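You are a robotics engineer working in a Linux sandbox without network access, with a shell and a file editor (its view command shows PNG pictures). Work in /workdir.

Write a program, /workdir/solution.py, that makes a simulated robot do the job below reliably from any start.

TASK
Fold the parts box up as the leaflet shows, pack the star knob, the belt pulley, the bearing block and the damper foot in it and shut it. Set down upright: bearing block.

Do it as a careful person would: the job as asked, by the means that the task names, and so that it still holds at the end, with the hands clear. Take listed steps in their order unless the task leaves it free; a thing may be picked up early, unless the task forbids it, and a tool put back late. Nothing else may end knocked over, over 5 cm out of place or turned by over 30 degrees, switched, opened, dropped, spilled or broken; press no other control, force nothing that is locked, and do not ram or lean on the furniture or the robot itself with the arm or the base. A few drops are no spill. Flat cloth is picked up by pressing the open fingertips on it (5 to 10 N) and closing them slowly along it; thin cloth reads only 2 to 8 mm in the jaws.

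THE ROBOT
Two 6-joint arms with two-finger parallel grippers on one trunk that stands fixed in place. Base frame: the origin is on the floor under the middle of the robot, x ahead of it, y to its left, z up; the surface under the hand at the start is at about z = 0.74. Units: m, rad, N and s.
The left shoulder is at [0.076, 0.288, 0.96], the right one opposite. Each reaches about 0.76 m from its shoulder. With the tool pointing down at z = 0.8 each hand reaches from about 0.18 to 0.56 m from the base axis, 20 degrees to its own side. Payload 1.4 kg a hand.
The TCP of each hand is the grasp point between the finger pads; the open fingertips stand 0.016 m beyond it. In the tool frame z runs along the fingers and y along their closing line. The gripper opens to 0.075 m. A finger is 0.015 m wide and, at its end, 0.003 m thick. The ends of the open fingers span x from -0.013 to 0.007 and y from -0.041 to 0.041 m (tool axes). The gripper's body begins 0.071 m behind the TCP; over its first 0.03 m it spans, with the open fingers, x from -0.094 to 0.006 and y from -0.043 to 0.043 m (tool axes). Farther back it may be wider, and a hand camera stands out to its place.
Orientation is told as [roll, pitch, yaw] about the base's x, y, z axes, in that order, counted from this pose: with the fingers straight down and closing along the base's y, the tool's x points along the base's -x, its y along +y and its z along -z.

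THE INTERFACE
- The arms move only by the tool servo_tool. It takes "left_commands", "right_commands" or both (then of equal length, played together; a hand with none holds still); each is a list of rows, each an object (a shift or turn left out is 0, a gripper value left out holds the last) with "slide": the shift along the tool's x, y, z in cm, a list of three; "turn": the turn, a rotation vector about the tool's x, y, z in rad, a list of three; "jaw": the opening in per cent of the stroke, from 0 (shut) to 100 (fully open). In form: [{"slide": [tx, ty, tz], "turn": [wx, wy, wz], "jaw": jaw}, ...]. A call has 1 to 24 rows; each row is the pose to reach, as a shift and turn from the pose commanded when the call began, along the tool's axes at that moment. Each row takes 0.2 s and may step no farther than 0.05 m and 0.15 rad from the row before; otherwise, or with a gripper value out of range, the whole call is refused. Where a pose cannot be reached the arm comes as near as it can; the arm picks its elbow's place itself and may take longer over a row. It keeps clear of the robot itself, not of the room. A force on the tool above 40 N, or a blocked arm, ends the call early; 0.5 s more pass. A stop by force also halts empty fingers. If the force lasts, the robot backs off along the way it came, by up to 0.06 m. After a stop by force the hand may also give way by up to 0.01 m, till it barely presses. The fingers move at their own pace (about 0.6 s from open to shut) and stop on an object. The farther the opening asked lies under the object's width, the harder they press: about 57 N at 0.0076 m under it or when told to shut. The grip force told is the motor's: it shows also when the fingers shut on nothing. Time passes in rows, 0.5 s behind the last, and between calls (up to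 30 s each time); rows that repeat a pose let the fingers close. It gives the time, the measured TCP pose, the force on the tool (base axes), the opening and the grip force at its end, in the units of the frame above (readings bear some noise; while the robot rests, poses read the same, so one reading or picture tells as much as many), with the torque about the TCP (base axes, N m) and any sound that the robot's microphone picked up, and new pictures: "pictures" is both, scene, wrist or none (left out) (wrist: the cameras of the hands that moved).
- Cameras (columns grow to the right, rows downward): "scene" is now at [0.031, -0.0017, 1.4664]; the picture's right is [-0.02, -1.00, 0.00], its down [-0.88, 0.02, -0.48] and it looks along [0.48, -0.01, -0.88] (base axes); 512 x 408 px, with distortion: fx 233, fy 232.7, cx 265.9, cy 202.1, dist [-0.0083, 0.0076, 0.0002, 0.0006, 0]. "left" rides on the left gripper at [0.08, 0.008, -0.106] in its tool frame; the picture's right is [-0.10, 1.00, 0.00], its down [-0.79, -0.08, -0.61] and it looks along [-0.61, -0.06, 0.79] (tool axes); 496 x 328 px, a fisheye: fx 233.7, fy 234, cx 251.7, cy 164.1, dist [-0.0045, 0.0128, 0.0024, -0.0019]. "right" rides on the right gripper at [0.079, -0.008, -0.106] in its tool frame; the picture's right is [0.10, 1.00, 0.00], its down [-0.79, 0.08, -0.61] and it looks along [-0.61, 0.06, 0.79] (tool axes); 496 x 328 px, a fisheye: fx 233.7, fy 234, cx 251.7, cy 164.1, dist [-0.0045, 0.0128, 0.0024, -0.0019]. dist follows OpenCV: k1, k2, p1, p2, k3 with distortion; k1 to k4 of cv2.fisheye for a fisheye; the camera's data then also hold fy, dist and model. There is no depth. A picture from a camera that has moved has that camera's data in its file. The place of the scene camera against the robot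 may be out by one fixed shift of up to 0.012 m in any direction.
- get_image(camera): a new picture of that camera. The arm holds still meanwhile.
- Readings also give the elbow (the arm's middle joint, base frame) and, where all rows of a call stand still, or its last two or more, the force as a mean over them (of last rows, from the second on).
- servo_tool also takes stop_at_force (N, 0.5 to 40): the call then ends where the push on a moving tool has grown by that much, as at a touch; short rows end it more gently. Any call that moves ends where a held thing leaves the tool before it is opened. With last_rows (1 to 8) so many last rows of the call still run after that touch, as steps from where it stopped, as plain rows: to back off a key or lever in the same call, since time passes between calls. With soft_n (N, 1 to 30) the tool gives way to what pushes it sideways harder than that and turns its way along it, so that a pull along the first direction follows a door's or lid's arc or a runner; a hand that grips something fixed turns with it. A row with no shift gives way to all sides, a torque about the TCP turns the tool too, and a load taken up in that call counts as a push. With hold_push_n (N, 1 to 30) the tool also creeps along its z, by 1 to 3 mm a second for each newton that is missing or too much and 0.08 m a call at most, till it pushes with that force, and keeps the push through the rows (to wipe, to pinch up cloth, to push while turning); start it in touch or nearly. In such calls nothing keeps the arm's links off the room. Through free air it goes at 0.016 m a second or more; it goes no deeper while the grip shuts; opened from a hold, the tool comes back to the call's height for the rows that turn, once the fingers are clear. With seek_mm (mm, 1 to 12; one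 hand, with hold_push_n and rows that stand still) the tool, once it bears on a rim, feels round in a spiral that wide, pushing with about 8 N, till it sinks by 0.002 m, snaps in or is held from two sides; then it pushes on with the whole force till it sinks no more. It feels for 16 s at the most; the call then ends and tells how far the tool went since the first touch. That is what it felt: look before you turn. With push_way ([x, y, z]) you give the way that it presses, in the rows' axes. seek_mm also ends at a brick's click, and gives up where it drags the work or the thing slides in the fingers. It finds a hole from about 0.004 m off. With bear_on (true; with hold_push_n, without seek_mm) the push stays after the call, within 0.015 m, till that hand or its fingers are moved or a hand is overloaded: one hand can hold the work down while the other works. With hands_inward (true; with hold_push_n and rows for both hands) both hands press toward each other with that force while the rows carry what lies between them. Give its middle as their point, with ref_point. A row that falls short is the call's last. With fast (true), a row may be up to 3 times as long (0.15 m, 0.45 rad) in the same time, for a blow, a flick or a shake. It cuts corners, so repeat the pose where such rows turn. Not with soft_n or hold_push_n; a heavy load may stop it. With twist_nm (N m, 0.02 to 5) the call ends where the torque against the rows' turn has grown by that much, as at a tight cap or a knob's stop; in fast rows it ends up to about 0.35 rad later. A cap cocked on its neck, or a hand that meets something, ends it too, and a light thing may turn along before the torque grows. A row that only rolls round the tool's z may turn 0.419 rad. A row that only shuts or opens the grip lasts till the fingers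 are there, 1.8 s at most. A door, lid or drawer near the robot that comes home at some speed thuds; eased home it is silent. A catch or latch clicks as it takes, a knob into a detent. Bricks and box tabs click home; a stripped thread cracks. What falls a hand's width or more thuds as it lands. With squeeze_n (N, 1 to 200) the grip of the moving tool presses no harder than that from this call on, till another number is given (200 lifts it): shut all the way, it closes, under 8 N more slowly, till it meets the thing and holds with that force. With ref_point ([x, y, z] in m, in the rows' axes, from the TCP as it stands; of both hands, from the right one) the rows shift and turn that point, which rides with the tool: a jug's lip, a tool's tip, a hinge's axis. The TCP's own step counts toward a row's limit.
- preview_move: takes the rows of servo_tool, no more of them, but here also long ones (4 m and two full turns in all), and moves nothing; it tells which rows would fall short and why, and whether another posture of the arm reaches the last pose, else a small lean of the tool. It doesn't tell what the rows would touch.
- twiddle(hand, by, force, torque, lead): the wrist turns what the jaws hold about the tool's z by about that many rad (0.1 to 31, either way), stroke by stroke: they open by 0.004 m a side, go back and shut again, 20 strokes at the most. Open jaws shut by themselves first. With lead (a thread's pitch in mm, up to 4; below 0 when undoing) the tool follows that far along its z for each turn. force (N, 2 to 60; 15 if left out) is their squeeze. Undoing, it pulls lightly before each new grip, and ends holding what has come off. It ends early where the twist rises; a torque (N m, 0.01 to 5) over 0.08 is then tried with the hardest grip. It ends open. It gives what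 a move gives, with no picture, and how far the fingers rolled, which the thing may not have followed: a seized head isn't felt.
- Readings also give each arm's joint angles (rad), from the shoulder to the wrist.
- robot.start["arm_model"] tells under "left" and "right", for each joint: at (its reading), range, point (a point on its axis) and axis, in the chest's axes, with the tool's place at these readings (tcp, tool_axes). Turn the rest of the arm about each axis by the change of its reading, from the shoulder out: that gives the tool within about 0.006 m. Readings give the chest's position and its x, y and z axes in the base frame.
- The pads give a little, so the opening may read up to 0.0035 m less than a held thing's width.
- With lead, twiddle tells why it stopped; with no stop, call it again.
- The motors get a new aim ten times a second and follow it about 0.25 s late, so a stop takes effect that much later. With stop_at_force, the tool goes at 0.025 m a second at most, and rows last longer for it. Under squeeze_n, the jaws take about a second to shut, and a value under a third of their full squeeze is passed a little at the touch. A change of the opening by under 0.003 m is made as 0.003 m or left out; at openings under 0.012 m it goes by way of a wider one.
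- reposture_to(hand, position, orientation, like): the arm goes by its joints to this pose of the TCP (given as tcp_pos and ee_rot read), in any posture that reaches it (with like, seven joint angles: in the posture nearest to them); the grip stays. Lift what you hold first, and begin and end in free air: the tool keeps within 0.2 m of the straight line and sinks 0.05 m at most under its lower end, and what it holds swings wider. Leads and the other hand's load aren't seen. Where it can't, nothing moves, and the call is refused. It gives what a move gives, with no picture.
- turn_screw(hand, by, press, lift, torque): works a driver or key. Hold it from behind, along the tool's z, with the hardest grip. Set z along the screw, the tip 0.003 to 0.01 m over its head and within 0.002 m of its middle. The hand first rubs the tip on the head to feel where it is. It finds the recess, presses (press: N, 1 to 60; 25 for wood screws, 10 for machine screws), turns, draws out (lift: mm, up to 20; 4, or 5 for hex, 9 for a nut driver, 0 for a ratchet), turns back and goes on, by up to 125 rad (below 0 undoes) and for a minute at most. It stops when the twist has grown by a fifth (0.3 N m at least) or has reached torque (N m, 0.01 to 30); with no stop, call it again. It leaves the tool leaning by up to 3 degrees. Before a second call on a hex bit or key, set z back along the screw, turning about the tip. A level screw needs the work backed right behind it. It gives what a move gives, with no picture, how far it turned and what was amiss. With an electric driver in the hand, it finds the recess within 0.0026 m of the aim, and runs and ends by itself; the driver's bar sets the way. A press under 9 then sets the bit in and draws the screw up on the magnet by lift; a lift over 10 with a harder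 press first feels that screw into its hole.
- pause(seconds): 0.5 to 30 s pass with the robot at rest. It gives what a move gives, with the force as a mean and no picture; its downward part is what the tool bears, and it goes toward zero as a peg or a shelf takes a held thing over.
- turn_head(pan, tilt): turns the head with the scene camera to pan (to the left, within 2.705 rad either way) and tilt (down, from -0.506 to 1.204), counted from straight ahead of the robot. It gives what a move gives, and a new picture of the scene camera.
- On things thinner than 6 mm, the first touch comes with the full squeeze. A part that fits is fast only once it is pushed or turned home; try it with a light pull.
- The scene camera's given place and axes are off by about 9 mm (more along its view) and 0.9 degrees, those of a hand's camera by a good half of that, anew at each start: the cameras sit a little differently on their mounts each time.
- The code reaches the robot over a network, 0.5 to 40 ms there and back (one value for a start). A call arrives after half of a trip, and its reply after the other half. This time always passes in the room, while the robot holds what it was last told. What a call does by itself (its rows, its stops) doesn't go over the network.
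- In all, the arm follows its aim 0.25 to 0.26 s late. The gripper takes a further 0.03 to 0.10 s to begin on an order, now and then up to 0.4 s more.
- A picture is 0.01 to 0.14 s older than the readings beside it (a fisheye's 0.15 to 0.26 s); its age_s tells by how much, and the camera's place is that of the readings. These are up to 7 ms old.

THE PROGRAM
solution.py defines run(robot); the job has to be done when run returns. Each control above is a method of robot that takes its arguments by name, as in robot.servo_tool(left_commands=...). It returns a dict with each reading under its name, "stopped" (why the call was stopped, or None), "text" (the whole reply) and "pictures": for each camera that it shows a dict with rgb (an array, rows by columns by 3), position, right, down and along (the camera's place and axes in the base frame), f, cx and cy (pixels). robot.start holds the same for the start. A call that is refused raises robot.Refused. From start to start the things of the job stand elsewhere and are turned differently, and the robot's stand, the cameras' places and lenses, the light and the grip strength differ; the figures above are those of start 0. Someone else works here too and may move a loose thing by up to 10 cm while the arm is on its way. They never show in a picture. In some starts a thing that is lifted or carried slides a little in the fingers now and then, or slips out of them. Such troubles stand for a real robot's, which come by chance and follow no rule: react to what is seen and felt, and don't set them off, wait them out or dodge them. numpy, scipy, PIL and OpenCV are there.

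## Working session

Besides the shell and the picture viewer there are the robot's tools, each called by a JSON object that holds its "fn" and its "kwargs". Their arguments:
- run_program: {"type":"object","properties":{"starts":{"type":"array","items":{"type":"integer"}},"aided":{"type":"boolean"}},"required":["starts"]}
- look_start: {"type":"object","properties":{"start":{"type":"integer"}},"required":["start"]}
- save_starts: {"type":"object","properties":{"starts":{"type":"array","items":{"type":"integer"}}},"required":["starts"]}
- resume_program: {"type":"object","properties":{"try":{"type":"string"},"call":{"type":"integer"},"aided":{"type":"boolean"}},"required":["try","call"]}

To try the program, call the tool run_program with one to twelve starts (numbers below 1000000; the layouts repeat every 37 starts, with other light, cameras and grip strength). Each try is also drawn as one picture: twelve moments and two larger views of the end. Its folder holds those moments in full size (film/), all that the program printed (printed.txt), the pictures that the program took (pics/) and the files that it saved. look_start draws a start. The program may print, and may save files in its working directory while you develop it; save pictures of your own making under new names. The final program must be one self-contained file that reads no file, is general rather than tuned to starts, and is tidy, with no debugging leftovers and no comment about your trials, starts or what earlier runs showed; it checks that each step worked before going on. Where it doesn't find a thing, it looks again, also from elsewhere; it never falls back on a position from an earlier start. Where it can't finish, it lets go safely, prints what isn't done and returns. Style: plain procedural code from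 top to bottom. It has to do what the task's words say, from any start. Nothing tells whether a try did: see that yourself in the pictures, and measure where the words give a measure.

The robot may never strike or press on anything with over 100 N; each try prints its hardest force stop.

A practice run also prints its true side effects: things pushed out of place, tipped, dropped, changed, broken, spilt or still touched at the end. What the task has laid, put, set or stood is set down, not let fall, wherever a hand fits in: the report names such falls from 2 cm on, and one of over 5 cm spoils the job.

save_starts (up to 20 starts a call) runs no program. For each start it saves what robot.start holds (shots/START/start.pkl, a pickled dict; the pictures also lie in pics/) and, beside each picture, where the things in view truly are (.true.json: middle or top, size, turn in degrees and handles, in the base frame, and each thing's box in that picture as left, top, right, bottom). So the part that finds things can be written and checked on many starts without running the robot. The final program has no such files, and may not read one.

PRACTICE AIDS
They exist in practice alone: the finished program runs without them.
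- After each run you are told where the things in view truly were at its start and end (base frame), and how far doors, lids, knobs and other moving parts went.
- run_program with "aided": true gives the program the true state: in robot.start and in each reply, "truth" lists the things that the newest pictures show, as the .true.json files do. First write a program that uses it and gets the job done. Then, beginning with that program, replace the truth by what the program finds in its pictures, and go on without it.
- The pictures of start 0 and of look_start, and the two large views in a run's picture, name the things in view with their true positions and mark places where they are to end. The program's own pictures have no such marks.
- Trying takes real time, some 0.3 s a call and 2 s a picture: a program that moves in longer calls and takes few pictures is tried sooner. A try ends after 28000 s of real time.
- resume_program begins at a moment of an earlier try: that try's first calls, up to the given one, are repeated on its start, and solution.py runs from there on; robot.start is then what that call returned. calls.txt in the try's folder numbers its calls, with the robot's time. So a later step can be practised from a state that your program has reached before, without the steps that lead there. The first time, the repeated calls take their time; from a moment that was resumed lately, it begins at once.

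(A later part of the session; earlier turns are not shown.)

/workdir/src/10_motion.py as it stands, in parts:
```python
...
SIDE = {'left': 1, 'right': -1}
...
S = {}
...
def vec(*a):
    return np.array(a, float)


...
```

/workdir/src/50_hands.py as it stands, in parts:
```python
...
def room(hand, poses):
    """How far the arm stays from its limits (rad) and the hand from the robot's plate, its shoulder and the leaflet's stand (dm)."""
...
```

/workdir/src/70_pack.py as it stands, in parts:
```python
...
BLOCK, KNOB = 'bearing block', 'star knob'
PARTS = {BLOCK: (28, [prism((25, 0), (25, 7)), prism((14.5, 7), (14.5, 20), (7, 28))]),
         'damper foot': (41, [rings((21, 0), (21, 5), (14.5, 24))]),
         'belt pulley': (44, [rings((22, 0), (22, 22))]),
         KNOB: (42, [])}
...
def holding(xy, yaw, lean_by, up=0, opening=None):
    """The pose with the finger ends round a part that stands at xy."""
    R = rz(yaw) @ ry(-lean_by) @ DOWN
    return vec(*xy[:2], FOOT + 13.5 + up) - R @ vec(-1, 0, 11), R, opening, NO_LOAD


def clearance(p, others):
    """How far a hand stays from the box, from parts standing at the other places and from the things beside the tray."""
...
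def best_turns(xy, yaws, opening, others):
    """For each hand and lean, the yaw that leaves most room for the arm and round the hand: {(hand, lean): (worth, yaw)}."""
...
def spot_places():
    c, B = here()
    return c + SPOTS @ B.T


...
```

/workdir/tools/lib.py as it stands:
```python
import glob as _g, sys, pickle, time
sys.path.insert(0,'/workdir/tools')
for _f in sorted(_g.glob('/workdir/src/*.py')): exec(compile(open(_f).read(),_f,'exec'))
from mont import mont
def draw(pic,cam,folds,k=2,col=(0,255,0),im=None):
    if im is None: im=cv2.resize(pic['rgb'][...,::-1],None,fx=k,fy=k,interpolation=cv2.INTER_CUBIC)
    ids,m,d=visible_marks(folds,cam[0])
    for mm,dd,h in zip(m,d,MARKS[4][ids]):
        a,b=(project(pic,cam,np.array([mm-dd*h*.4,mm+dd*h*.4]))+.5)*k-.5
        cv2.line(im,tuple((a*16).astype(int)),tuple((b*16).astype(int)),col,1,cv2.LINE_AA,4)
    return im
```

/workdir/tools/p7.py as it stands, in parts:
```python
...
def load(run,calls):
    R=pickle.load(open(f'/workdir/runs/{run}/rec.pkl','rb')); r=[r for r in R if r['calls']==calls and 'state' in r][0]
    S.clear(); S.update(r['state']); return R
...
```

```bash
cd /workdir; cat src/50_hands.py src/55_look.py src/80_shut.py; cat exp/r0.py exp/r1.py exp/s5.py; cat tools/p7.py tools/p6.py
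```

```text
# ---------------------------------------------------------------- hands at the box
# A pose is (position, rotation, opening, load). Turns R are told in the box frame, counted from straight down:
# rz(90) has the camera toward the front, rx(+) tilts the hand toward the front and ry(+) toward the right.

HAND = {1: 'right', -1: 'left'}
MIRROR = np.diag([-1.0, 1.0, 1.0])
FINGER = np.array([(6 - u * (13 + h), v * (2.6 + 0.27 * h), 16 - h)
                   for h in np.arange(0, 72, 1.5) for u in np.linspace(0, 1, 8) for v in (0, 1)])
BODY = np.array([(x, y, z) for x in (-97, 10) for y in (-62, 62) for z in (-50, -95)] + [(102, 0, -100), (102, 0, -132), (0, 45, 10), (0, -45, 10)])


def here():
    return box_frame(S['places'][-1])


def sided(s, R):
    """A turn for the right hand (s = 1), or its mirror image for the left one (s = -1)."""
    return R if s > 0 else MIRROR @ R @ MIRROR @ rz(180)


def lean(toward, by, yaw):
    return rz(toward) @ ry(by) @ rz(yaw - toward)


def blend(R0, R1, share):
    return R0 @ turn(turn_of(R0.T @ R1) * np.clip(share, 0, 1))


def corner(R, y=0):
    """The lower corner of a fingertip."""
    return min(((6, y, 16), (-7, y, 16)), key=lambda at: (R @ DOWN @ at)[2])


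def pose(point, R, at=(0, 0, 16), jaw=None, push=(0, 0, 0)):
    """The pose that has the tool's point `at` on a point of the box frame and pushes there."""
    c, B = here()
    R, F = B @ R @ DOWN, B @ vec(*push)
    return c + B @ vec(*point) - R @ vec(*at), R, jaw, np.r_[F, np.cross(R @ vec(*at), F)]


def shifted(p, by, jaw=None):
    """A pose moved along the box's axes, without its load."""
    return p[0] + here()[1] @ vec(*by), p[1], p[2] if jaw is None else jaw, NO_LOAD


def backed(p, by, jaw=None):
    """A pose drawn back along the fingers, without its load."""
    return p[0] - p[1][:, 2] * by, p[1], p[2] if jaw is None else jaw, NO_LOAD


def pitched(p, angle, up=0):
    """A pose carried along when the box is tipped forward about its front crease."""
    c, B = here()
    pivot, W = c + B @ vec(0, -72, 0), B @ rx(angle) @ B.T
    return pivot + W @ (p[0] - pivot) + UP * up, W @ p[1], p[2], p[3]


def spot(name, folds, x, y, z=0):
    R, t = frames(folds)[name]
    return t + R @ vec(x, y, z)


def finger_points(opening, fingers=(-1, 1)):
    return np.vstack([(FINGER + [0, opening / 2, 0]) * [1, s, 1] for s in fingers])


def against(name, folds, at, R, opening=0, finger=0, push=0, off=0):
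    """The pose at which a finger (0: both) just bears on a panel's outer face, with its tip over the point `at` of the blank."""
    Rp, t = frames(folds)[name]
    tip = vec(0, finger * opening / 2, 16)
    points = (finger_points(opening, [finger] if finger else [-1, 1]) - tip) @ (R @ DOWN).T @ Rp + vec(*at, 0)
    outline = np.array(PANELS[name][3], float)[[0, 1, 10, 11] if name == 'inner' else slice(None)]
    way, d = unit(np.roll(outline, -1, 0) - outline), points[:, None, :2] - outline
    depth = points[(way[:, 0] * d[..., 1] - way[:, 1] * d[..., 0] > 0).all(1), 2].max()
    return pose(t + Rp @ vec(*at, -depth - off), R, tip, opening, Rp[:, 2] * push)


def pinch(name, folds, at, heading, flip, opening=0):
    """The pose that has a panel between the pads, the fingers pointing along it in the direction heading of the blank."""
    Rp, t = frames(folds)[name]
    z, y = vec(cos(heading), sin(heading), 0), UP * flip
    return pose(t + Rp @ vec(*at, 1.5), Rp @ np.stack([np.cross(y, z), y, z], 1) @ DOWN, (0, 0, 0), opening)


def two_tips(a, b, push_a, push_b, pitch):
    """The pose with one fingertip on a and the other on b, each pushing, and the camera toward the front."""
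    c, B = here()
    y, opening = unit(b - a), norm(b - a)
    z = unit(np.cross(y, vec(0, cos(pitch), sin(pitch))))
    R = B @ np.stack([np.cross(y, z), y, z], 1)
    load = sum(np.r_[B @ F, np.cross(R @ vec(0, s * opening / 2, 16), B @ F)] for F, s in ((push_a, -1), (push_b, 1)))
    return c + B @ (a + b) / 2 - R[:, 2] * 16, R, opening, load


def on_map(layer, points):
    return sample(layer, (points[..., 1::-1] - [MAP_Y[0, 0], MAP_X[0, 0]]) / CELL, edge=cv2.BORDER_REPLICATE)


def room(hand, poses):
    """How far the arm stays from its limits (rad) and the hand from the robot's plate, its shoulder and the leaflet's stand (dm)."""
    joints, margins = zip(*[motor_joints(hand, *p[:2]) for p in poses])
    body = np.array([p + BODY @ R.T for p, R in (pose_for(hand, q) for q in joints)])
    plate = norm(body - np.clip(body, [-300, -500, 785], [163, 500, 862])).min() - 8
    shoulder = norm((body - SHOULDER[hand])[..., :2]).min() - 85
    stand = on_map(S['stand'], body - (body[..., 2:] - TABLE) * [0.55, 0, 0]).min() if 'stand' in S else 99
    return min(*margins, plate / 100, shoulder / 100, stand / 100)


def easiest(hand, choices, poses_for):
    """The first choice that leaves the arm ample room at all its poses, or else the one that leaves the most."""
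    return max(choices, key=lambda choice: min(room(hand, poses_for(choice)), 0.25))


def jaws(squeeze=40, **openings):
    """Open or shut the fingers where the hands stand."""
    move(**{hand: [(None, None, opening, None)] + [STAY] * 3 for hand, opening in openings.items()}, squeeze_n=squeeze)


def travel(over=0, **goals):
    """Through free air to the goals: straight, or if need be by way of a height over the table, turning as the joints would."""
    ways = {}
    for hand, (p1, R1, opening, _) in goals.items():
        p0, R0 = aim(hand)
        a, b = [easiest(hand, [vec(*p[:2], max(p[2], TABLE + over)) + unit(SHOULDER[hand] - p) * [k, k, 0] * (p[2] < TABLE + over) for k in (0, 10, 20)],
                        lambda c: [(c, R)]) for p, R in ((p0, R0), (p1, R1))]
        qa, qb = motor_joints(hand, a, R0)[0], motor_joints(hand, b, R1)[0]
        across = []
        for t in (0.2, 0.4, 0.6, 0.8):
            (swung, R), straight = true_pose(hand, qa + (qb - qa) * t, S['cal'][hand]), a + (b - a) * t
            swung[2] = max(swung[2], straight[2])
            across.append(easiest(hand, [(straight + (swung - straight) * k, R, None, NO_LOAD) for k in (0, 0.5, 1)], lambda p: [p]))
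        ways[hand] = [(a, R0, None, NO_LOAD), (a, R0, opening, NO_LOAD), *across, (b, R1, opening, NO_LOAD), (p1, R1, opening, NO_LOAD)]
    move(**ways, step=40)


def parked(hand):
    return vec(215, 470 * SIDE[hand], 960), rz(20 * SIDE[hand]) @ DOWN, None, NO_LOAD


def park(*hands):
    """Draw the hands back beside the robot; by the joints, where the direct way is barred."""
    try:
        travel(130, **{hand: parked(hand) for hand in hands})
    except Halted:
        let_go()
        for hand in hands:
            S['aim'][hand] = motor_joints(hand, *parked(hand)[:2])[0]
            anchor(hand)


def aside(hand):
    """Out of the other hand's way, and not far."""
    return vec(330, S['places'][-1][1] * 0.6 + SIDE[hand] * 320, 930), DOWN, None, NO_LOAD


# ---------------------------------------------------------------- looking

def watching(point, R, distance, opening=75):
    """The pose from which a hand's camera sees a point of the box frame, clear of the fingers."""
    return pose(point, R, vec(80, 0, -106) + vec(-0.38, 0, 0.925) * distance, opening)


SIGHTS = {'creases': ((25, -10, 5), 44, 270), 'sides': ((15, -5, 20), 22, 285), 'front': ((15, -58, 20), 22, 285),
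          'body': ((15, 15, 20), 22, 305), 'lid': ((15, 130, 80), 22, 255)}


def look_pose(hand, sight):
    (x, y, z), out, distance = SIGHTS[sight]
    s, leans = -SIDE[hand], ((0, 0), (-6, 0), (8, 4), (12, 10), (16, 16), (24, 10), (30, 18), (8, -8), (16, -16))
    return easiest(hand, [watching((x * s, y, z), rx(t) @ ry((out + more) * s) @ rz(90), distance) for t, more in leans], lambda p: [p])


def views_from(sight):
    """Pictures of both hands' cameras; a hand that cannot take its place stands aside."""
    poses = {hand: look_pose(hand, sight) for hand in SIDE}
    try:
        travel(**{hand: p if room(hand, [p]) > 0 else aside(hand) for hand, p in poses.items()})
    except Halted:
        let_go()
    if S.pop('adrift', False):
        for hand in SIDE:
            anchor(hand)
    return [mask_fingers(view) for view in snap(*SIDE)]


def look(*doubtful):
    """Measure the box's place and folds; look again, also from elsewhere, where it is not recognised or has moved far."""
    for more in ([], ['body'], ['creases', 'sides']):
        sights = dict.fromkeys(more + (['lid'] if 20 < fold('back') < 70 else []) + S['sights'])
        fit = recognise([view for sight in sights for view in views_from(sight)], doubtful)
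        if fit['share'] > 0.27:
            moved = norm(fit['place'][:2] - S['places'][-1][:2])
            S['places'].append(fit['place'])
            S['folds'], S['measured'] = dict(fit['folds']), dict(fit['folds'])
            if moved < 25 or more:
                return
    raise Trouble('the box was not recognised')


# ---------------------------------------------------------------- shutting

def lid_folds(angle, wings=60):
    """The folds with the lid turned by angle from lying flat behind the box (180: shut)."""
    back = min(angle, 90)
    return {**S['folds'], 'back': back, 'lid': angle - back, 'left wing': wings, 'right wing': wings}


def astride(angle, wings, down=3, inward=0, ahead=6, up=0):
    """The right hand with one fingertip on the flap's root and the other on the right wing."""
    folds = lid_folds(angle, wings)
    on_top = spot('lid', folds, 50, 247.1) + [0, -ahead, up]
    return two_tips(spot('right wing', folds, 103.7, 212.8), on_top, vec(-inward, 0, 0), vec(0, 0, -down), 5)


def straddle(angle, wings, down=0, inward=0, off=0):
    """The left hand with one fingertip on the lid and the other on the left wing."""
    folds = lid_folds(angle, wings)
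    on_lid, on_wing = spot('lid', folds, -56, 204.8, -off), spot('left wing', folds, -103.7, 208.8)
    return two_tips(on_lid + [0, 5, 0], on_wing + [0, 5, 0], vec(0, 0, -down), vec(inward, 0, 0), 8)


def on_lid(angle, along, down=0, ahead=0, off=0):
    """The left hand's shut fingertips bearing on the lid."""
    R = rx(8) @ ry(-26) @ rz(90)
    return pose(spot('lid', lid_folds(angle), -36, 114.8 + along, -off), R, corner(R), 0, (0, -ahead, -down))


def stand_lid():
    """The left hand holds the front wall; the right one pushes the lid over the vertical and pins it by the flap's root."""
    low, high = turn(np.radians([21, 44, 0])) @ rz(65), rx(5) @ ry(45) @ rz(90)
    R = ry(-30)

    def front(opening=0, down=0):
        return pose((-42, -68.2, 29), R, corner(R), opening, (0, 0, -down))

    def behind(angle, x, along, opening, push, off=0):
        return against('lid', lid_folds(angle), (x, 114.8 + along), blend(low, high, (angle - 45) / 50), opening, 1, push, off)

    def on_flap(angle, along, down, up=0):
        return pose(spot('flap', lid_folds(angle), 54, 247.1 + along) + UP * up, high, (0, 30, 16), 60, (0, 0, -down))

    first = behind(max(fold('back') + fold('lid') / 2 - 5, 39), 66, 55, 0, 0, 6)
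    travel(100, left=backed(front(26), 45), right=shifted(first, (50, 0, 0)))
    settle('left')
    go('left', front(26), step=12)
    jaws(left=0)
    if not 5 < gap('left') < 16:
        raise Trouble('the front wall is not between the fingers')
    move(left=[front(0, 5)], right=[first], step=15)
    settle('right')
    keys = ((55, 66, 60, 0, 2), (70, 64, 72, 0, 2), (85, 60, 92, 20, 2), (100, 56, 108, 50, 2), (112, 54, 120, 60, 1.5))
    S['folds'].update(back=90, lid=26)
    go('right', *[behind(*key) for key in keys], step=12)
    go('right', on_flap(113, 0, 0, 8), on_flap(113, 7, 0, 3), on_flap(116, 6, 3.5), step=12)
    jaws(left=26)
    go('left', backed(front(26), 30), pose((-100, -75, 75), R @ rz(15), jaw=0), pose((-160, -75, 80), R @ rz(55)), step=20)


def wings_in():
    """Press both wings in beyond a right angle and lower the lid until they are between the side walls."""
    def play(*keys):
        move(right=[astride(angle, wings, right, inward, 4, up) for angle, wings, inward, right, up, _, _ in keys],
             left=[straddle(angle, wings - 8, left, inward * 0.9, off) for angle, wings, inward, _, _, left, off in keys], step=6)

    rest = min(fold('left wing'), fold('right wing'), 64)
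    ready = straddle(122, rest - 15, off=8)
    move(right=[astride(118, rest - 15), astride(122, rest - 8)], left=[shifted(ready, (-50, 10, 25)), ready], step=20)
    settle('left')
    play((122, rest, 0, 3, 0, 0, 6), (122, 83, 2, 3, 0, 0, 4), (123, 105, 4.5, 3, 0, 0, 2), (125, 105, 4.5, 3, 0, 1, 0), (127, 105, 4.5, 1.5, 9, 2.5, 0))
    S['folds'].update({'lid': 64, 'left wing': 90, 'right wing': 90})
    play((135, 105, 4.5, 1.5, 9, 2.5, 0), (143, 105, 4.5, 1, 9, 2.5, 0), (151, 102, 4, 1, 9, 2.5, 0))
    play((153, 82, 0, 0, 9, 3, 0), (154, 72, 0, 0, 9, 3, 0), (155, 70, 0, 1, 1, 1, 0))
    go('left', shifted(straddle(155, 60), (0, 0, 28)), on_lid(156, 34, off=22), on_lid(156, 34, off=2), on_lid(156, 34, 3), step=12)
    right = (*aim('right'), None, NO_LOAD)
    go('right', shifted(right, (20, 0, 25)), shifted(right, (40, -50, 30), 0), step=15)
    S['folds']['lid'] = 67


def flap_in():
    """The left hand bears on the lid near its hinge while the right one pushes the flap behind the front wall."""
    def tuck(angle, flap, push=0, along=26, off=0):
        return against('flap', {**lid_folds(angle), 'flap': flap}, (-15, 247.1 + along), rx(20) @ ry(40) @ rz(180), 0, 0, push, off)

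    ready = tuck(157, min(fold('flap'), 60) - 8, off=6)
    go('right', shifted(ready, (0, -12, 20)), ready, step=20)
    settle('right')
    move(right=[tuck(157, 62), tuck(157, 76, 2), tuck(158, 90, 3.5, 27), tuck(159, 114, 5, 28), STAY],
         left=[on_lid(156, 34, 3), on_lid(156, 34, 3, 1), on_lid(156, 34, 4, 2), on_lid(156, 34, 5.5, 3)], step=4)
    move(right=[tuck(163, 112, 5, 25), tuck(169, 104, 5, 16)], left=[on_lid(163, 34, 13, 3), on_lid(170, 34, 17, 3)], step=3)
    S['folds'].update(lid=80, flap=90)
    go('right', tuck(169, 97, 0, 15, 10), shifted(tuck(169, 97, 0, 15, 25), (10, 0, 10)), step=8)
    travel(right=look_pose('right', 'front'))


def press_lid():
    go('left', on_lid(168, 34, off=6), on_lid(165, 100, off=8), on_lid(168, 100, 2), on_lid(173, 100, 5), STAY, step=8)
    blocked = (where('left')[0] - aim('left')[0])[2] > 5
    if not blocked:
        go('left', on_lid(177, 100, 6), on_lid(180, 100, 7), STAY, step=4)
        call('pause', seconds=6)
    go('left', on_lid(170, 100), on_lid(170, 100, off=45), step=10)
    S['folds']['lid'] = 75 if blocked else 90


def shut_lid(attempt):
    stand_lid()
    wings_in()
    flap_in()
    press_lid()
REC=[]; _call=call; _bring=bring_about; _drag=drag_blank; _sight=sight_blank
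DEV={'pics':False,'split':24}; TR=open('trace.txt','w')
def call(name,**a):
    import sys
    S['calls']=S.get('calls',0)+1
    if DEV['pics'] and name=='servo_tool' and 'pictures' not in a: a['pictures']='wrist'
    r=_call(name,**a)
    if name=='turn_head': REC.append(dict(tag='scene',pic=r['pictures']['scene'],truth=T(),calls=S['calls']))
    f=sys._getframe(1); names=[]
    while f and len(names)<2:
        if f.f_code.co_name not in('move','go','play'): names.append(f.f_code.co_name+(':%d'%(f.f_lineno-f.f_code.co_firstlineno) if f.f_code.co_name not in('travel','jaws','settle','snap') else ''))
        f=f.f_back
    if S['places']:
        c,B=here(); hh=[h for h in SIDE if h+'_commands' in a]; Tr=T(); fo=tf(Tr); inv={v:k for k,v in MINE.items()}; old=S.setdefault('traced',{})
        ch=' '.join(f'{inv[k]}{v:.0f}' for k,v in fo.items() if abs(v-old.get(k,0))>1.5); old.update({k:v for k,v in fo.items() if abs(v-old.get(k,0))>1.5})
        i3=lambda v:','.join('%.0f'%x for x in v).replace('-0,','0,')
        tip=lambda p:p[0]+p[1][:,2]*16
        d=''
        if 'parts box' in Tr and 'err' in S:
            d=tb(Tr)+S['err']-S['places'][-1]; d[2]=wrap(d[2]); d[:2]=B[:2,:2].T@d[:2]; t=Tr['parts box']['tilt']; d=(f'box d{i3(d)}' if abs(d).max()>1.5 else '')+(f' t{t}' if t else '')
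        print(S['calls'],names[0] if ':' in names[0] else names[0]+'<'+names[1],*[f"{h[0].upper()}[{i3(B.T@(tip(aim(h))-c))}] e{i3(B.T@(tip(where(h))-tip(aim(h))))} F{i3(B.T@force(h))} g{gap(h):.0f}" for h in hh],ch,d,r.get('heard') or '',
              'STOP '+r['stopped'][:70] if r.get('stopped') else '','REACH '+r['text'][r['text'].index('out of reach')-30:][:200] if 'out of reach' in r.get('text','') else '',file=TR,flush=True)
    return r
import inspect
exec(open('/workdir/src/10_motion.py').read().split('def move(')[1].split('def go(')[0].join(['def move(','']).replace(', 24):',", DEV['split']):").replace('first + 24',"first + DEV['split']"))
def slim(v): return {**v,'pic':{k:x for k,x in v['pic'].items() if k not in('light','free')}}
def state(): return pickle.loads(pickle.dumps({k:v for k,v in S.items() if k not in('robot','reply','read','views','tips')}))
def dump(): pickle.dump(REC,open('rec.pkl','wb'))
_look=look; _recognise=recognise
def recognise(views,doubtful):
    before=state(); fit=_recognise(views,doubtful); Tr=T(); inv={v:k for k,v in MINE.items()}
    st={**before,'places':before['places']+[fit['place']],'folds':fit['folds'],'measured':fit['folds']}
    old=S.setdefault('shown',{}); tr=tf(Tr); f=fit['folds']; e=''
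    if 'parts box' in Tr:
        if 'err' not in S: S['err']=fit['place']-tb(Tr); S['err'][2]=wrap(S['err'][2]); print('err',S['err'],'edge',round(S['edge']),'taken',round(S['taken']))
        d=fit['place']-tb(Tr)-S['err']; d[2]=wrap(d[2]); e=f' E{np.round(d).astype(int)}' if abs(d*[1,1,2]).max()>4 else ''
    new={k:v for k,v in {**f,**tr}.items() if abs(v-old.get(k,0))>4.5 or (abs(v-f.get(k,0))>8 and k in doubtful)}; old.update(new)
    d=fit['place']-S['places'][-1]
    print(f"{S['calls']}:"+' '.join(f'{inv[k]}{v:.0f}'+(f'({f.get(k,0):.0f})' if abs(v-f.get(k,0))>4.5 else '') for k,v in new.items())+(f' d{np.round(d).astype(int)}' if abs(d).max()>8 else '')+e+(f" s{fit['share']:.2f}" if fit['share']<.42 else ''),end='; ')
    st.update(err=S.get('err'),shown=dict(old))
    if st['err'] is None: del st['err']
    REC.append(dict(tag=S.get('step'),views=[slim(v) for v in views],truth=Tr,before=before,state=st,calls=S['calls'],doubtful=doubtful,fit=fit))
    return fit
def bring_about(what,*a,**k):
    S['step']=what; _bring(what,*a,**k)
def sight_blank(hand,number):
    n=len(S['views']); ok=_sight(hand,number)
    if not ok: print('miss',hand[0],number,end='; ')
    if ok and S.get('dragged') is not None and 'parts box' in T():
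        d=tb(T())-S.pop('dragged'); d[2]=wrap(d[2]); print('drag',np.round(d).astype(int),end='; ')
    return ok
def drag_blank(path):
    _drag(path); S['dragged']=S['places'][-1].copy()
def restore(robot,run,calls):
    r=[r for r in pickle.load(open(f'/workdir/runs/{run}/rec.pkl','rb')) if r['calls']==calls and 'state' in r][0]
    S.clear(); S.update(r['state'],robot=robot,reply=robot.start,read=robot.start,views=[],tips={h:[] for h in SIDE})
def resume(robot,*points):
    q=np.r_[[joints_for(h,vec(*robot.start[h+'_tcp_pos'])*1000,Rot.from_euler('xyz',robot.start[h+'_ee_rot']).as_matrix()@DOWN)[0] for h in SIDE]]
    def off(pt):
        r=[r for r in pickle.load(open(f'/workdir/runs/{pt[0]}/rec.pkl','rb')) if r['calls']==pt[1] and 'state' in r][0]
        return abs(np.array([r['state']['aim'][h] for h in SIDE])-q).sum()
    restore(robot,*min(points,key=off))
def guarded(job):
    try: job()
    except Exception as e:
        import traceback; print('FAIL',S.get('calls'),repr(e)[:150],[(f.name,f.lineno) for f in traceback.extract_tb(e.__traceback__)][-4:])
    dump()
_find=find_part; _pp=pack_part
def find_part(name,pic,cam,near=None):
    o,p=_find(name,pic,cam,near); t=T().get(name)
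    REC.append(dict(tag='part',name=name,pic={k:x for k,x in pic.items() if k not in('light','free')},cam=cam,near=near,truth=t,calls=S['calls']))
    if t and o>0 and 'err' in S: d=p[:2]-vec(*t['centre'][:2])*1000-S['err'][:2]; print(S['calls'],'see',name,f'{o:.2f}',np.round(d,1),round(wrap(2*(p[2]-t['yaw']))/2) if name==BLOCK else '',file=TR)
    else: print(S['calls'],'see',name,o,bool(t),file=TR)
    return o,p
_tp=take_part
def take_part(name,waiting,plan):
    try: return _tp(name,waiting,plan)
    finally: print(S['calls'],'plan',name,plan and np.round(vec(*plan[2:])),S['tried'][-1:],file=TR)
def pack_part(name,waiting,plan):
    _pp(name,waiting,plan); t=T().get(name); c,B=here()
    print(f"{S['calls']}:{name[:3]} {plan[1][0]}{plan[2]}",np.round((B.T@(S['parts'][name]-c))[:2]-SPOTS[S['packed'][name]][:2]).astype(int),f"t{t['tilt']}" if t and t['tilt'] else '',end='; ')
_run=run
def run(robot): guarded(lambda:_run(robot))
def run(robot):
    def job():
        resume(robot,('105_start75',251),('105_start79',241)); pack(); shut_box(); park(*SIDE)
    guarded(job)
exec(open('/workdir/tools/ld.py').read())
def load(run,calls):
    R=pickle.load(open(f'/workdir/runs/{run}/rec.pkl','rb')); r=[r for r in R if r['calls']==calls and 'state' in r][0]
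    S.clear(); S.update(r['state']); return R
if __name__=='__main__':
    R=load('105_start75',251)
    t=[r for r in R if r['tag']=='scene'][-1]['truth']; print({k:(v['centre'],v.get('size')) for k,v in t.items() if 'box' not in k})
    S['parts']={n:vec(*(vec(*t[n]['centre'][:2])*1000+S['err'][:2]),t[n]['yaw']) for n in PARTS}; S['packed']={}
    P=plan_packing(list(PARTS))
    for n,p in P.items(): print(n,p)
    _,hand,lb,yaw,_,_=P['belt pulley']; p=holding(S['parts']['belt pulley'],yaw,lb,13,64); pts=p[0]+SHELL@p[1].T
    print(pts[np.argsort(pts[:,2])[:5]]-[0,0,740]); print(np.degrees(motor_joints(hand,*p[:2])[0]))
    R=load('105_start79',241)
    r=[r for r in R if r['tag']=='part' and r['calls']==243][0]; pic=r['pic']; red,yel,li=tints(pic)
    uv=project(pic,r['cam'],vec(*r['truth']['centre'])*1000).astype(int); print(uv)
    im=pic['rgb'][...,::-1].copy(); m=(red<-.42); b=im.copy(); b[m]=(255,0,255); b[m&(yel>-.25)]=(0,255,0)
    mont([im[60:300],b[60:300]],'/workdir/v/a.png',2,1.8,['',''])
    print(np.round(100*red[uv[1]-4:uv[1]+5:2,uv[0]-8:uv[0]+9:2]),np.round(100*yel[uv[1]-4:uv[1]+5:2,uv[0]-8:uv[0]+9:2]))
exec(open('/workdir/tools/p5.py').read().split('for s in range')[0])
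def rect(t):
    d=(np.stack([MAP_X,MAP_Y],-1)-vec(*t['centre'][:2])*1000)@rz(t['yaw'])[:2,:2]
    return (abs(d)<vec(*t['size'][:2])*500+5).all(-1)
for s in range(37):
    l=L[s]; out=[]; ym=max(l['T'][n]['centre'][1] for n in PARTS)*1000+52
    for off in ((0,0,0),(20,30,0),(0,30,10),(30,-20,5)):
        reset(ym,l['edge'],'wings',F6,off); S['packed']={}; S['tried']=[]
        m=np.mean([l['T'][n]['centre'] for n in PARTS],0)
        S['clear']=distance_from((rect({'centre':m,'yaw':l['T'][KNOB]['yaw'],'size':[.15,.2]})|rect(l['T'].get('shirt basket') or {'centre':m-[0,.225,0],'yaw':90,'size':[.23,.4]})).astype(np.uint8))
        S['parts']={n:vec(*vec(*l['T'][n]['centre'][:2])*1000,l['T'][n]['yaw']) for n in PARTS}; S['tray']=list(S['parts'].values())
        P=plan_packing(list(PARTS)); n=min(P,key=lambda n:P[n][-1]); out.append(f'{n[:3]}{P[n][1][0]}{P[n][2]}={P[n][-1]:.0f}')
        if P[n][-1]>=25: break
    if len(out)>1: print(s,*out,end='; ')
```

```bash
cd /workdir; cat tools/p5.py | head -30; cat tools/ld.py; cat > tools/p9.py <<'E'
exec(open('/workdir/tools/p7.py').read().split("if __name__")[0])
R=load('108_start90',230)
t=[r for r in R if r['tag']=='scene'][0]['truth']; print({k:(np.round(vec(*v['centre'])*1000),v['yaw']) for k,v in t.items() if 'box' not in k})
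S['parts']={n:vec(*(vec(*t[n]['centre'][:2])*1000+S['err'][:2]),t[n]['yaw']) for n in PARTS}; S['packed']={}; S['tried']=[]; S['tray']=list(S['parts'].values())
print(S['places'][-1],spot_places())
p=S['parts'][BLOCK]; others=[q for n,q in S['parts'].items() if n!=BLOCK]
for hand in SIDE:
  for y0 in (0,90,180,270):
    for dy in (-10,0,10):
        o=[]
        for lb in (-36,-28,-20,-12,0,12,20,28,36):
            low,high=[holding(p,p[2]+y0+dy,lb,up,48) for up in (2,69)]
            o.append((round(100*room(hand,[low])),round(100*room(hand,[high])),round(clearance(low,others))))
        if max(min(a[:2]) for a in o)>-5: print(hand,y0,dy,o)
LEANS=(-36,-28,-20,-12,0,12)
for i,s in enumerate(spot_places()): print(i,{k:(round(v[0]),v[1]) for k,v in best_turns(s,range(0,360,15),54,[]).items()})
E
python tools/p9.py
```

```text
import sys; sys.argv=sys.argv[:1]
src=open('/workdir/tools/dry.py').read().replace("if __name__=='__main__'","if 0"); exec(src.replace("BODY=","BODY2=").replace("[BODY]","[BODY2]").replace("p+BODY@","p+BODY2@").replace("def grid","def grid2"))
L=pickle.load(open('/workdir/v/lay.pkl','rb')); t0=time.time()
for s in range(37):
    l=L[s]; reset(l['ym'],l['edge'],'shut',F6); S['packed']={}
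    S['parts']={n:vec(*vec(*l['T'][n]['centre'][:2])*1000,l['T'][n]['yaw']) for n in PARTS}
    P=plan_packing(list(PARTS)); 
    if min(p[-1] for p in P.values())<30 or s<2: print(s,S['places'][-1][:2].astype(int),*[f'{n[:3]}:{p[0]}{p[1][0]} {p[2]} {p[3]:.0f} {p[4]:.0f} ={p[5]:.0f}' for n,p in P.items()])
print(time.time()-t0)
exec(open('/workdir/tools/lib.py').read())
def recs(lo=80,hi=999):
    out=[]
    for f in sorted(_g.glob('/workdir/runs/*/rec.pkl')):
        n=f.split('/')[3]
        if lo<=int(n[:3])<=hi:
            out+=[{**r,'run':n} for r in pickle.load(open(f,'rb')) if 'views' in r and 'before' in r and 'parts box' in r['truth']]
    return out
INV={v:k for k,v in MINE.items()}Traceback (most recent call last):
  File "/workdir/tools/p9.py", line 3, in <module>
    t=[r for r in R if r['tag']=='scene'][0]['truth']; print({k:(np.round(vec(*v['centre'])*1000),v['yaw']) for k,v in t.items() if 'box' not in k})
                                                                                                  ~^^^^^^^
KeyError: 'yaw'
```

```bash
cd /workdir; sed -i "s/v\['yaw'\]) for k,v/v.get('yaw')) for k,v/" tools/p9.py; python tools/p9.py
```

```text
{'star knob': (array([ 290., -195.,  756.]), 65.0), 'belt pulley': (array([ 320., -129.,  755.]), 65.0), 'bearing block': (array([ 201., -154.,  758.]), 155.0), 'damper foot': (array([231., -88., 756.]), 65.0), 'folded blue t-shirt': (array([315., 549., 750.]), -91.0), 'blue t-shirt': (array([ 338., -399.,  777.]), None), 'shirt basket': (array([ 330., -390.,  770.]), -90.0), 'order tray': (array([ 260., -141.,  747.]), 65.0)}
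[359.2  78.8 -76.4] [[375.8 125.  740. ]
 [395.1  45.3 740. ]
 [325.2 112.8 740. ]
 [344.5  33.1 740. ]]
right 180 -10 [(16, 5, -8), (10, 6, 3), (3, 6, 6), (-3, 6, 8), (-8, 6, 5), (-8, 4, 17), (-8, 3, 16), (-8, 1, 16), (-8, -8, 15)]
right 180 0 [(27, 12, -9), (21, 13, 5), (14, 13, 18), (6, 13, 18), (-8, 12, 18), (-8, 11, 18), (-8, 9, 18), (-8, 4, 18), (-8, -8, 18)]
right 180 10 [(34, 19, -11), (29, 20, 5), (23, 20, 15), (14, 20, 17), (-4, 17, 17), (-8, 12, 18), (-8, 9, 18), (-8, 4, 19), (-8, -8, 19)]
0 {('left', -36): (-8, 105), ('right', -36): (-61, 165), ('left', -28): (-3, 90), ('right', -28): (-6, 150), ('left', -20): (35, 270), ('right', -20): (10, 300), ('left', -12): (40, 240), ('right', -12): (8, 300), ('left', 0): (41, 255), ('right', 0): (9, 300), ('left', 12): (33, 15), ('right', 12): (6, 60)}
1 {('left', -36): (-52, 240), ('right', -36): (-6, 285), ('left', -28): (-3, 240), ('right', -28): (-5, 285), ('left', -20): (0, 225), ('right', -20): (19, 135), ('left', -12): (2, 60), ('right', -12): (38, 150), ('left', 0): (14, 15), ('right', 0): (36, 150), ('left', 12): (42, 15), ('right', 12): (37, 15)}
2 {('left', -36): (-2, 75), ('right', -36): (-7, 180), ('left', -28): (-1, 75), ('right', -28): (-6, 180), ('left', -20): (32, 0), ('right', -20): (32, 315), ('left', -12): (38, 330), ('right', -12): (29, 315), ('left', 0): (41, 330), ('right', 0): (22, 330), ('left', 12): (30, 15), ('right', 12): (29, 15)}
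3 {('left', -36): (-5, 225), ('right', -36): (-3, 300), ('left', -28): (-3, 225), ('right', -28): (-2, 315), ('left', -20): (37, 60), ('right', -20): (0, 315), ('left', -12): (40, 45), ('right', -12): (4, 90), ('left', 0): (41, 45), ('right', 0): (35, 15), ('left', 12): (41, 15), ('right', 12): (42, 15)}
```

```bash
cd /workdir; python - <<'E'
exec(open('/workdir/tools/ed.py').read())
import inspect
print(open('/workdir/tools/ed.py').read())
E
cat src/60_fold.py
```

```text
def sub(f,a,b,n=1):
    f='/workdir/'+f; s=open(f).read(); assert a in s,(f,a); open(f,'w').write(s.replace(a,b,n))
def between(f,a,b,new):
    f='/workdir/'+f; s=open(f).read(); i=s.index(a); j=s.index(b,i+1) if b else len(s); open(f,'w').write(s[:i]+new+s[j:])



# ---------------------------------------------------------------- folding the walls
# Card keeps about 0.6 of a bend that is held for some seconds, so each crease is bent well beyond its final angle.

TILTS = (0, 8, 16, 24, 31)


def fold(name):
    return S['folds'].get(name, 0)


def floor_hold(hand, x, y, R=None):
    """Poses for shut fingertips that hold the box down by its floor."""
    if R is None:
        R = easiest(hand, [rx(t) @ ry(-26 * SIDE[hand]) @ rz(90) for t in TILTS], lambda R: [pose((x, y, z), R) for z in (3, 75)])
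    return lambda z=3, push=(0, 0, 0): pose((x, y, z), R, corner(R), 0, push)


def edge_finger(s, R):
    """Poses for the inner fingertip at a side's edge: on an arc about a hinge, pushing toward the hinge and along the arc."""
    def arc(a, radius, inward=0, along=0, hinge=86.5, up=0):
        point = (s * (hinge + radius * cos(a) + 1.5 * sin(a)), 0, 1.5 + radius * sin(a) - 1.5 * cos(a) + up)
        return pose(point, R, corner(R, -15 * s), 30, (-s * (inward * cos(a) + along * sin(a)), 0, along * cos(a) - inward * sin(a)))
    return arc


def crease_side(s, attempt):
    """Pin a side wall to the table and lift the blank by its opposite edge, so that the wall stays a little raised.

    A flat edge is taken along by friction, the hand turning with it; a raised one lets the finger under.
    """
    hand, other, pin = HAND[-s], HAND[s], floor_hold(HAND[s], 101 * s, 0)
    flat = fold(hand + ' side') < 8
    radius, push = (216, 9 + 2 * attempt) if flat else (205, 0.5)

    def finger(tilt, a):
        return edge_finger(-s, rz(8 * s) @ rx(tilt) @ ry(-s * (15 - 0.85 * a if flat else 35)) @ rz(90))

    tilt = easiest(hand, (6, 14, 22), lambda t: [finger(t, a)(a, 216, hinge=-86.5) for a in (0, 38)])
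    arc = finger(tilt, 0)
    travel(70, **{other: pin(15), hand: arc(0, 52, up=12)})
    settle(hand)
    go(other, pin(), pin(push=(0, 0, -20)), step=10)
    go(hand, *([arc(0, 49), arc(0, 49, 0, -2), arc(0, 42, 4, -2), arc(0, 42, push, -2)] if flat else [arc(0, 51, up=3), arc(0, 38, up=3)]), step=5)
    move(**{other: [pin(push=(-0.4 * s * push, 0, -22))], hand: [arc(0, radius, push, -7 * flat, -86.5, 3 - 3 * flat)]})
    go(hand, *[finger(tilt, a)(a, radius, push, 1, -86.5) for a in (1, 10, 20, 29, 38)], step=20)
    call('pause', seconds=4)
    go(hand, *[finger(tilt, a)(a, radius, push * a / 30, 0, -86.5) for a in (30, 20, 12)], finger(tilt, 10)(10, 232, hinge=-86.5, up=25), step=15)
    go(other, pin(), pin(15), pin(60), step=10)
    S['folds'][other + ' side'] = 18


def fold_side(s, attempt):
    """Get a finger under a side wall's edge and bend the wall far in."""
    hand, other, name = HAND[s], HAND[-s], HAND[s] + ' side'
    straighten(flat_place())
    hold = floor_hold(other, 45 if s < 0 else -36, 0)
    tilt = easiest(hand, TILTS, lambda t: [pose((x * s, 0, z), rx(t) @ ry(by * s) @ rz(90), (0, -15 * s, 16))
                                           for x, z, by in ((120, 70, 35), (55, 20, 44))])
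    arc = edge_finger(s, rx(tilt) @ ry(35 * s) @ rz(90))

    def over(a, push):
        return against(name, {name: a}, (s * 120.5, 0), rx(tilt) @ ry((35 + max(a - 85, 0) / 7) * s) @ rz(90), 30, -s, push)

    travel(85, **{other: hold(10), hand: arc(0, 52, up=12)})
    go(other, hold(), hold(push=(0, 0, -22)), step=10)
    go(hand, arc(0, 50, up=3), arc(0, 38, 2, up=3), arc(15, 38, 3, 2), arc(30, 36, 2, 3), step=6)
    go(hand, *[arc(a, 33, 0, 4) for a in range(45, 80, 10)], *[over(a, 4) for a in range(85, 136, 10)], over(147, 10), over(156, 12), STAY, step=8)
    call('pause', seconds=6)
    go(hand, *[over(a, 0) for a in range(145, 80, -15)], arc(0, 34, up=70), step=12)
    go(other, hold(), hold(70))
    S['folds'].update({name: 86, hand + ' front ear': -15, hand + ' back ear': -15})


def sweep_ear(hand, name, at_angle):
    """Bend an ear far in with the shut fingertips; at_angle(angle, push, off) gives their pose."""
    first, top = fold(name) - 14, 152
    travel(100, **{hand: at_angle(first, 0, 10)})
    go(hand, *[at_angle(a, 1, 0) for a in np.linspace(first, top, int((top - first) / 8) + 2)], step=10)
    call('pause', seconds=6)
    go(hand, *[at_angle(a, 0, 0) for a in np.linspace(top, 72, 9)], shifted(at_angle(72, 0, 2), (0, 0, 65)), step=15)
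    S['folds'][name] = 84


def fold_front_ear(s, attempt):
    """The ear is started with the fingertips alone, low down; else the side leans in and the ear catches on the front wall."""
    hand, other, name = HAND[s], HAND[-s], HAND[s] + ' front ear'
    straighten(flat_place())
    hold = floor_hold(other, -28 * s, 25)

    def touch(a, R, push=0, off=0):
        late = np.clip((a - 50) / 40, 0, 1)
        return against(name, {**S['folds'], name: a}, (s * (96 + 20 * late), -116.2 + 10 * late), sided(s, R), 0, 0, push, off)

    def starting(*tilts):
        return lambda a, *args: touch(a, rx(np.interp(a, (0, 44), tilts)) @ ry(32) @ rz(np.interp(a, (0, 44), (76, 48))), *args)

    def sweeping(back, yaw):
        return lambda a, *args: touch(a, rx(14 - back + max(a, 0) / 7.5) @ ry(31 - max(a, 0) / 11.5) @ rz(128 + yaw + max(a, 0) / 2.9), *args)

    start = easiest(hand, [starting(*c) for c in ((-4, 6), (-8, 3), (-12, 0))], lambda at: [at(a) for a in (-25, 0, 20, 44)])
    sweep = easiest(hand, [sweeping(*c) for c in ((0, 0), (6, 0), (6, 15), (12, 10), (-4, -10))[attempt:]], lambda at: [at(a) for a in (10, 50, 90, 150)])
    ready = (start if fold(name) < 25 else sweep)(fold(name) - 14, 0, 10)
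    travel(85, **{other: hold(10), hand: shifted(ready, (0, 0, 75))})
    go(other, hold(), hold(push=(0, 0, -15)), step=10)
    if fold(name) < 25:
        go(hand, ready)
        go(hand, *[start(a, 1) for a in np.linspace(fold(name) - 8, 44, 9)], *[STAY] * 6, start(25), start(8, 0, 8), step=10)
        S['folds'][name] = 24
    sweep_ear(hand, name, sweep)
    go(other, hold(), hold(70))


def take_wall(hand, y, tilt):
    """Grip the side wall on the hand's own side from above. Gives a function for the grip's pose."""
    s = -SIDE[hand]
    R = easiest(hand, [rx(tilt + more) @ rz(90) for more in (0, 6)], lambda R: [pose((86 * s, y, z), R) for z in (10, 60)])

    def grip(opening=0):
        return pose((86 * s, y, 25), R, (0, 0, 0), opening)

    travel(90, **{hand: shifted(grip(26), (0, 0, 50))})
    settle(hand)
    go(hand, grip(26), step=15)
    jaws(**{hand: 0})
    if not 0.5 < gap(hand) < 8:
        raise Trouble('the side wall is not between the fingers')
    return grip


def leave_wall(hand, grip):
    jaws(**{hand: 26})
    go(hand, shifted(grip(26), (0, 0, 55)))


def slide_box(hand, grip, goal):
    """Bring the box, held by a wall, to another place."""
    S['places'].append(goal)
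    go(hand, shifted(grip(), (0, 0, 1)), grip(), step=15)


def straighten(goal):
    """If the box has slid off its work place, take it by the left wall and bring it back."""
    off = S['places'][-1] - goal
    if fold('left side') > 70 and (norm(off[:2]) > 16 or abs(wrap(off[2])) > 7):
        travel(right=aside('right'))
        grip = take_wall('left', 0, 5)
        slide_box('left', grip, goal)
        leave_wall('left', grip)
        look()


def nudge_right_side():
    """Push the right side wall fully upright, so that its ear lies below the rim."""
    def at_angle(R, a, off=0):
        return against('right side', {'right side': a}, (121, -30), R, 0, 0, 0, off)

    R = easiest('right', [rx(t) @ ry(32) @ rz(90) for t in TILTS], lambda R: [shifted(at_angle(R, 75, 8), (0, 0, z)) for z in (0, 50)])
    travel(85, right=at_angle(R, 75, 8))
    go('right', at_angle(R, 88), at_angle(R, 97), STAY, at_angle(R, 75, 8), shifted(at_angle(R, 75, 8), (15, 0, 50)), step=6)


def crease_front(attempt):
    """Tip the box forward, so that the table bends the front wall up and a finger can get under it."""
    travel(right=aside('right'))
    grip = take_wall('left', -38, -15)
    slide_box('left', grip, work_place('front'))
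    if fold('front') < 15:
        top = 50 + 4 * attempt
        go('left', *[pitched(grip(), a, 3) for a in np.linspace(0, top, 5)], step=10)
        call('pause', seconds=3)
        go('left', *[pitched(grip(), a, 1) for a in np.linspace(top, 0, 6)], step=15)
        S['folds']['front'] = 22
    nudge_right_side()
    leave_wall('left', grip)


def roll_front(attempt):
    """Raise the front wall, roll the inner wall over the ears and squeeze the two together."""
    straighten(work_place('front'))
    hold = floor_hold('left', -38, 32, lean(-158, 25, 43))
    x, out = easiest('right', ((35, 28), (39, 31)), lambda c: [pose((c[0], -68, z), ry(c[1]) @ rz(180)) for z in (5, 50)])
    leaning, upright = ry(out) @ lean(-90, 8, 180), ry(out) @ rz(180)

    def under(front, rim, inner, along, push=2):
        opening = np.clip(front * 0.6, 14, 46) if rim < 10 else 46 - rim / 18
        return against('inner', {'front': front, 'rim': rim, 'inner': inner}, (x, -121.5 - along), leaning, opening, -1, push)

    def astride(opening, z, push=0):
        return pose((x, -74, z), upright, corner(upright, opening / 2), opening, (0, 0, -push))

    travel(100, left=hold(10), right=pose((x, -174, 17), leaning, (0, -7, 16), 14))
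    go('left', hold(), hold(push=(0, 0, -20)), step=10)
    go('right', pose((x, -71 - 90 * cos(fold('front')), 12), leaning, (0, -7, 16), 14), step=8)
    go('right', *[under(*key) for key in ((45, 6, 5, 27), (70, 8, 7, 30), (88, 8, 7, 33), (90, 15, 12, 33, 4), (90, 35, 13, 33, 4),
                                          (90, 55, 14, 31, 4), (90, 75, 15, 28, 5))], step=6)
    S['folds'].update(front=90, rim=80, inner=100)
    go('right', astride(37, 40, 7), astride(35, 31, 7), astride(33, 22, 6), astride(31, 12, 5), astride(30, 3.5, 4), STAY, step=5, squeeze_n=200)
    go('right', astride(20, 3.5, 2), astride(10, 3.5, 2), step=3)
    jaws(200, right=6)
    press = rim_press('left', -62, 33)
    go('left', hold(), shifted(hold(54), (-26, 0, 0)), shifted(press(62), (-25, 45, 0)), press(56))
    settle('left')
    go('left', press(49), press(47, 10), press(46, 22), step=10)
    for opening in (10.5, 13, 6) * 3:
        if S['heard'].count('click') < 2:
            jaws(200, right=opening)
    wide = 24 if 'click' in S['heard'] else 50
    move(right=[(*astride(10, 5)[:2], wide, NO_LOAD)] + [STAY] * 3, left=[press(46, 28)])
    move(right=[backed(astride(10, 5), 90, wide)], left=[STAY])
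    go('left', press(47), shifted(press(80), (-30, 0, 20)))


def rim_press(hand, x, out):
    """Poses for shut fingertips that bear on the front wall's rim."""
    R = easiest(hand, [rx(t) @ ry(-SIDE[hand] * (out + t / 2)) @ rz(90) for t in (0, 5, 10, 15, 20)], lambda R: [pose((x, -68, z), R) for z in (45, 80)])
    return lambda z, push=0: pose((x, -65.5, z), R, jaw=0, push=(0, 0, -push))


def press_rim(hand, press):
    """Press the rim until the inner wall's tabs click into the floor."""
    settle(hand)
    go(hand, press(49), press(47, 10), press(46, 20), press(46, 28), STAY, STAY, step=10)
    call('pause', seconds=2)
    go(hand, press(47), press(80), step=10)
    S['folds'].update(front=90, rim=90, inner=90)


def seat_front(attempt):
    press = rim_press('left', (-30, 10, -50)[attempt % 3], 10)
    travel(80, right=aside('right'), left=press(56))
    press_rim('left', press)


def fold_back_ear(s, attempt):
    hand, other, name = HAND[s], HAND[-s], HAND[s] + ' back ear'
    turns = [rx(t) @ turn(np.radians([25, 28, 0] if s > 0 else [3, -15, 0])) @ rz(78) for t in TILTS]
    travel(**{hand: aside(hand)})
    grip = take_wall(other, -30, 10) if s > 0 else take_wall(other, -15, 30)
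    slide_box(other, grip, work_place('lid'))
    R = easiest(hand, turns, lambda R: [pose((x * s, y, z), R) for x, y in ((108, 105), (70, 110)) for z in (20, 80)])
    sweep_ear(hand, name, lambda a, push, off: against(name, {**S['folds'], name: a}, (108 * s, 106.2), R, 0, 0, push, off))
    travel(**{hand: aside(hand)})
    leave_wall(other, grip)


# ---------------------------------------------------------------- folding the lid

def wing_grip(s, folds, opening=0):
    heading = 70 if s > 0 else np.interp(S['places'][-1][1], (100, 225), (66, 47))
    return pinch(HAND[s] + ' wing', folds, (105 * s, 200), -90 - s * heading, s, opening)


def flap_grip(folds, opening=0):
    return pinch('flap', folds, (-42, 270), -56, -1, opening)


UPRIGHT = {'back': 72, 'lid': 18}


def raise_lid():
    """The left hand tips the box a little; the right one forks the right wing, raises back wall and lid, and grips the wing."""
    travel(right=aside('right'))
    grip = take_wall('left', -30, 10)
    slide_box('left', grip, work_place('lid'))
    start, end = turn(np.radians([32, 46, 0])) @ rz(60), here()[1].T @ wing_grip(1, UPRIGHT)[1] @ DOWN

    def fork(tip, angle, off=0):
        late = (angle / 90) ** 2
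        R = rx(-tip) @ blend(start, end, late)
        return pitched(against('right wing', {'back': 0.8 * angle, 'lid': 0.2 * angle}, (96 - 8 * late, 182 + 15 * late), R, 60 - 40 * late, -1, min(angle / 10, 1.5), off), tip)

    go('left', pitched(grip(), 18), step=15)
    travel(120, right=shifted(fork(18, 0, 6), (45, 0, 0)))
    go('right', fork(18, 0, 6), step=15)
    steps = ((18, 0), (18, 8), (9, 20), (0, 34), (0, 45), (0, 60), (0, 70), (0, 80), (0, 90))
    S['folds'].update(UPRIGHT)
    move(left=[pitched(grip(), tip) for tip, _ in steps], right=[fork(*key) for key in steps], step=15)
    go('right', wing_grip(1, S['folds'], 14))
    jaws(right=0)
    if not 0.5 < gap('right') < 8:
        raise Trouble('the right wing is not between the fingers')
    steps = np.linspace(S['places'][-1], work_place('wings'), 4)[1:]
    for place in steps:
        S['places'].append(place)
        move(left=[grip()], right=[wing_grip(1, S['folds'])], step=15)
    leave_wall('left', grip)
    go('left', shifted(grip(), (-70, -15, 75), 34))


def swing_wing(s):
    hand, name, top = HAND[s], HAND[s] + ' wing', 112
    go(hand, *[wing_grip(s, {**UPRIGHT, name: a}) for a in np.linspace(0, top, 10)], STAY, step=15)
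    call('pause', seconds=5)
    go(hand, *[wing_grip(s, {**UPRIGHT, name: a}) for a in np.linspace(top, 62, 5)], step=15)
    S['folds'][name] = 62


def take_edge(hand, grip, what):
    """Come at a panel from its free edge and grip it."""
    travel(backed(grip, 45)[0][2] - TABLE, **{hand: backed(grip, 45, 34)})
    settle(hand)
    go(hand, backed(grip, 0, 34), step=15)
    jaws(**{hand: 0})
    if not 0.5 < gap(hand) < 8:
        raise Trouble(what + ' is not between the fingers')


def fold_lid(attempt):
    """Raise the lid and crease its wings and its flap."""
    raise_lid()
    take_edge('left', wing_grip(-1, S['folds']), 'the left wing')
    swing_wing(-1)
    swing_wing(1)
    jaws(left=22)
    go('left', backed(wing_grip(-1, S['folds'], 22), 45))
    take_edge('left', flap_grip(UPRIGHT), 'the flap')
    jaws(right=22)
    go('right', backed(wing_grip(1, S['folds'], 22), 45))
    hold = floor_hold('right', 32, -30, rx(22) @ ry(24) @ rz(90))
    travel(120, right=hold(15))
    go('right', hold(), hold(push=(0, 0, -14)), step=10)
    S['folds'].update(back=52, lid=0)
    go('left', *[flap_grip({'back': 72 - 20 * t, 'lid': 18 - 16 * t, 'flap': 112 * t}) for t in np.linspace(0, 1, 10)], STAY, step=15)
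    call('pause', seconds=5)
    go('left', flap_grip({'back': 52, 'flap': 90}), flap_grip({'back': 50, 'flap': 65}), step=15)
    S['folds'].update(back=40, lid=14, flap=63)
    jaws(left=30)
    move(left=[backed(flap_grip({'back': 50, 'flap': 65}, 30), 50)], right=[hold(), hold(70)])


def work_place(stage):
    """Where the box is to stand: as far right as the things there allow, and far enough from the table's edge."""
    least, over_edge, beside = {'flat': (402, 100, 160), 'front': (432, 112, 122), 'lid': (365, 74, 132),
                                'wings': (360, 47, 120), 'shut': (385, 80, 104)}[stage]
    y = max(S['taken'] + beside, 70)
    least += np.interp(y, (130, 230), (18, 0)) * (stage in ('flat', 'front'))
    return vec(max(least, S['edge'] + over_edge), y, -90 + (min(8 + y / 16, 17) if stage == 'wings' else 0))
```

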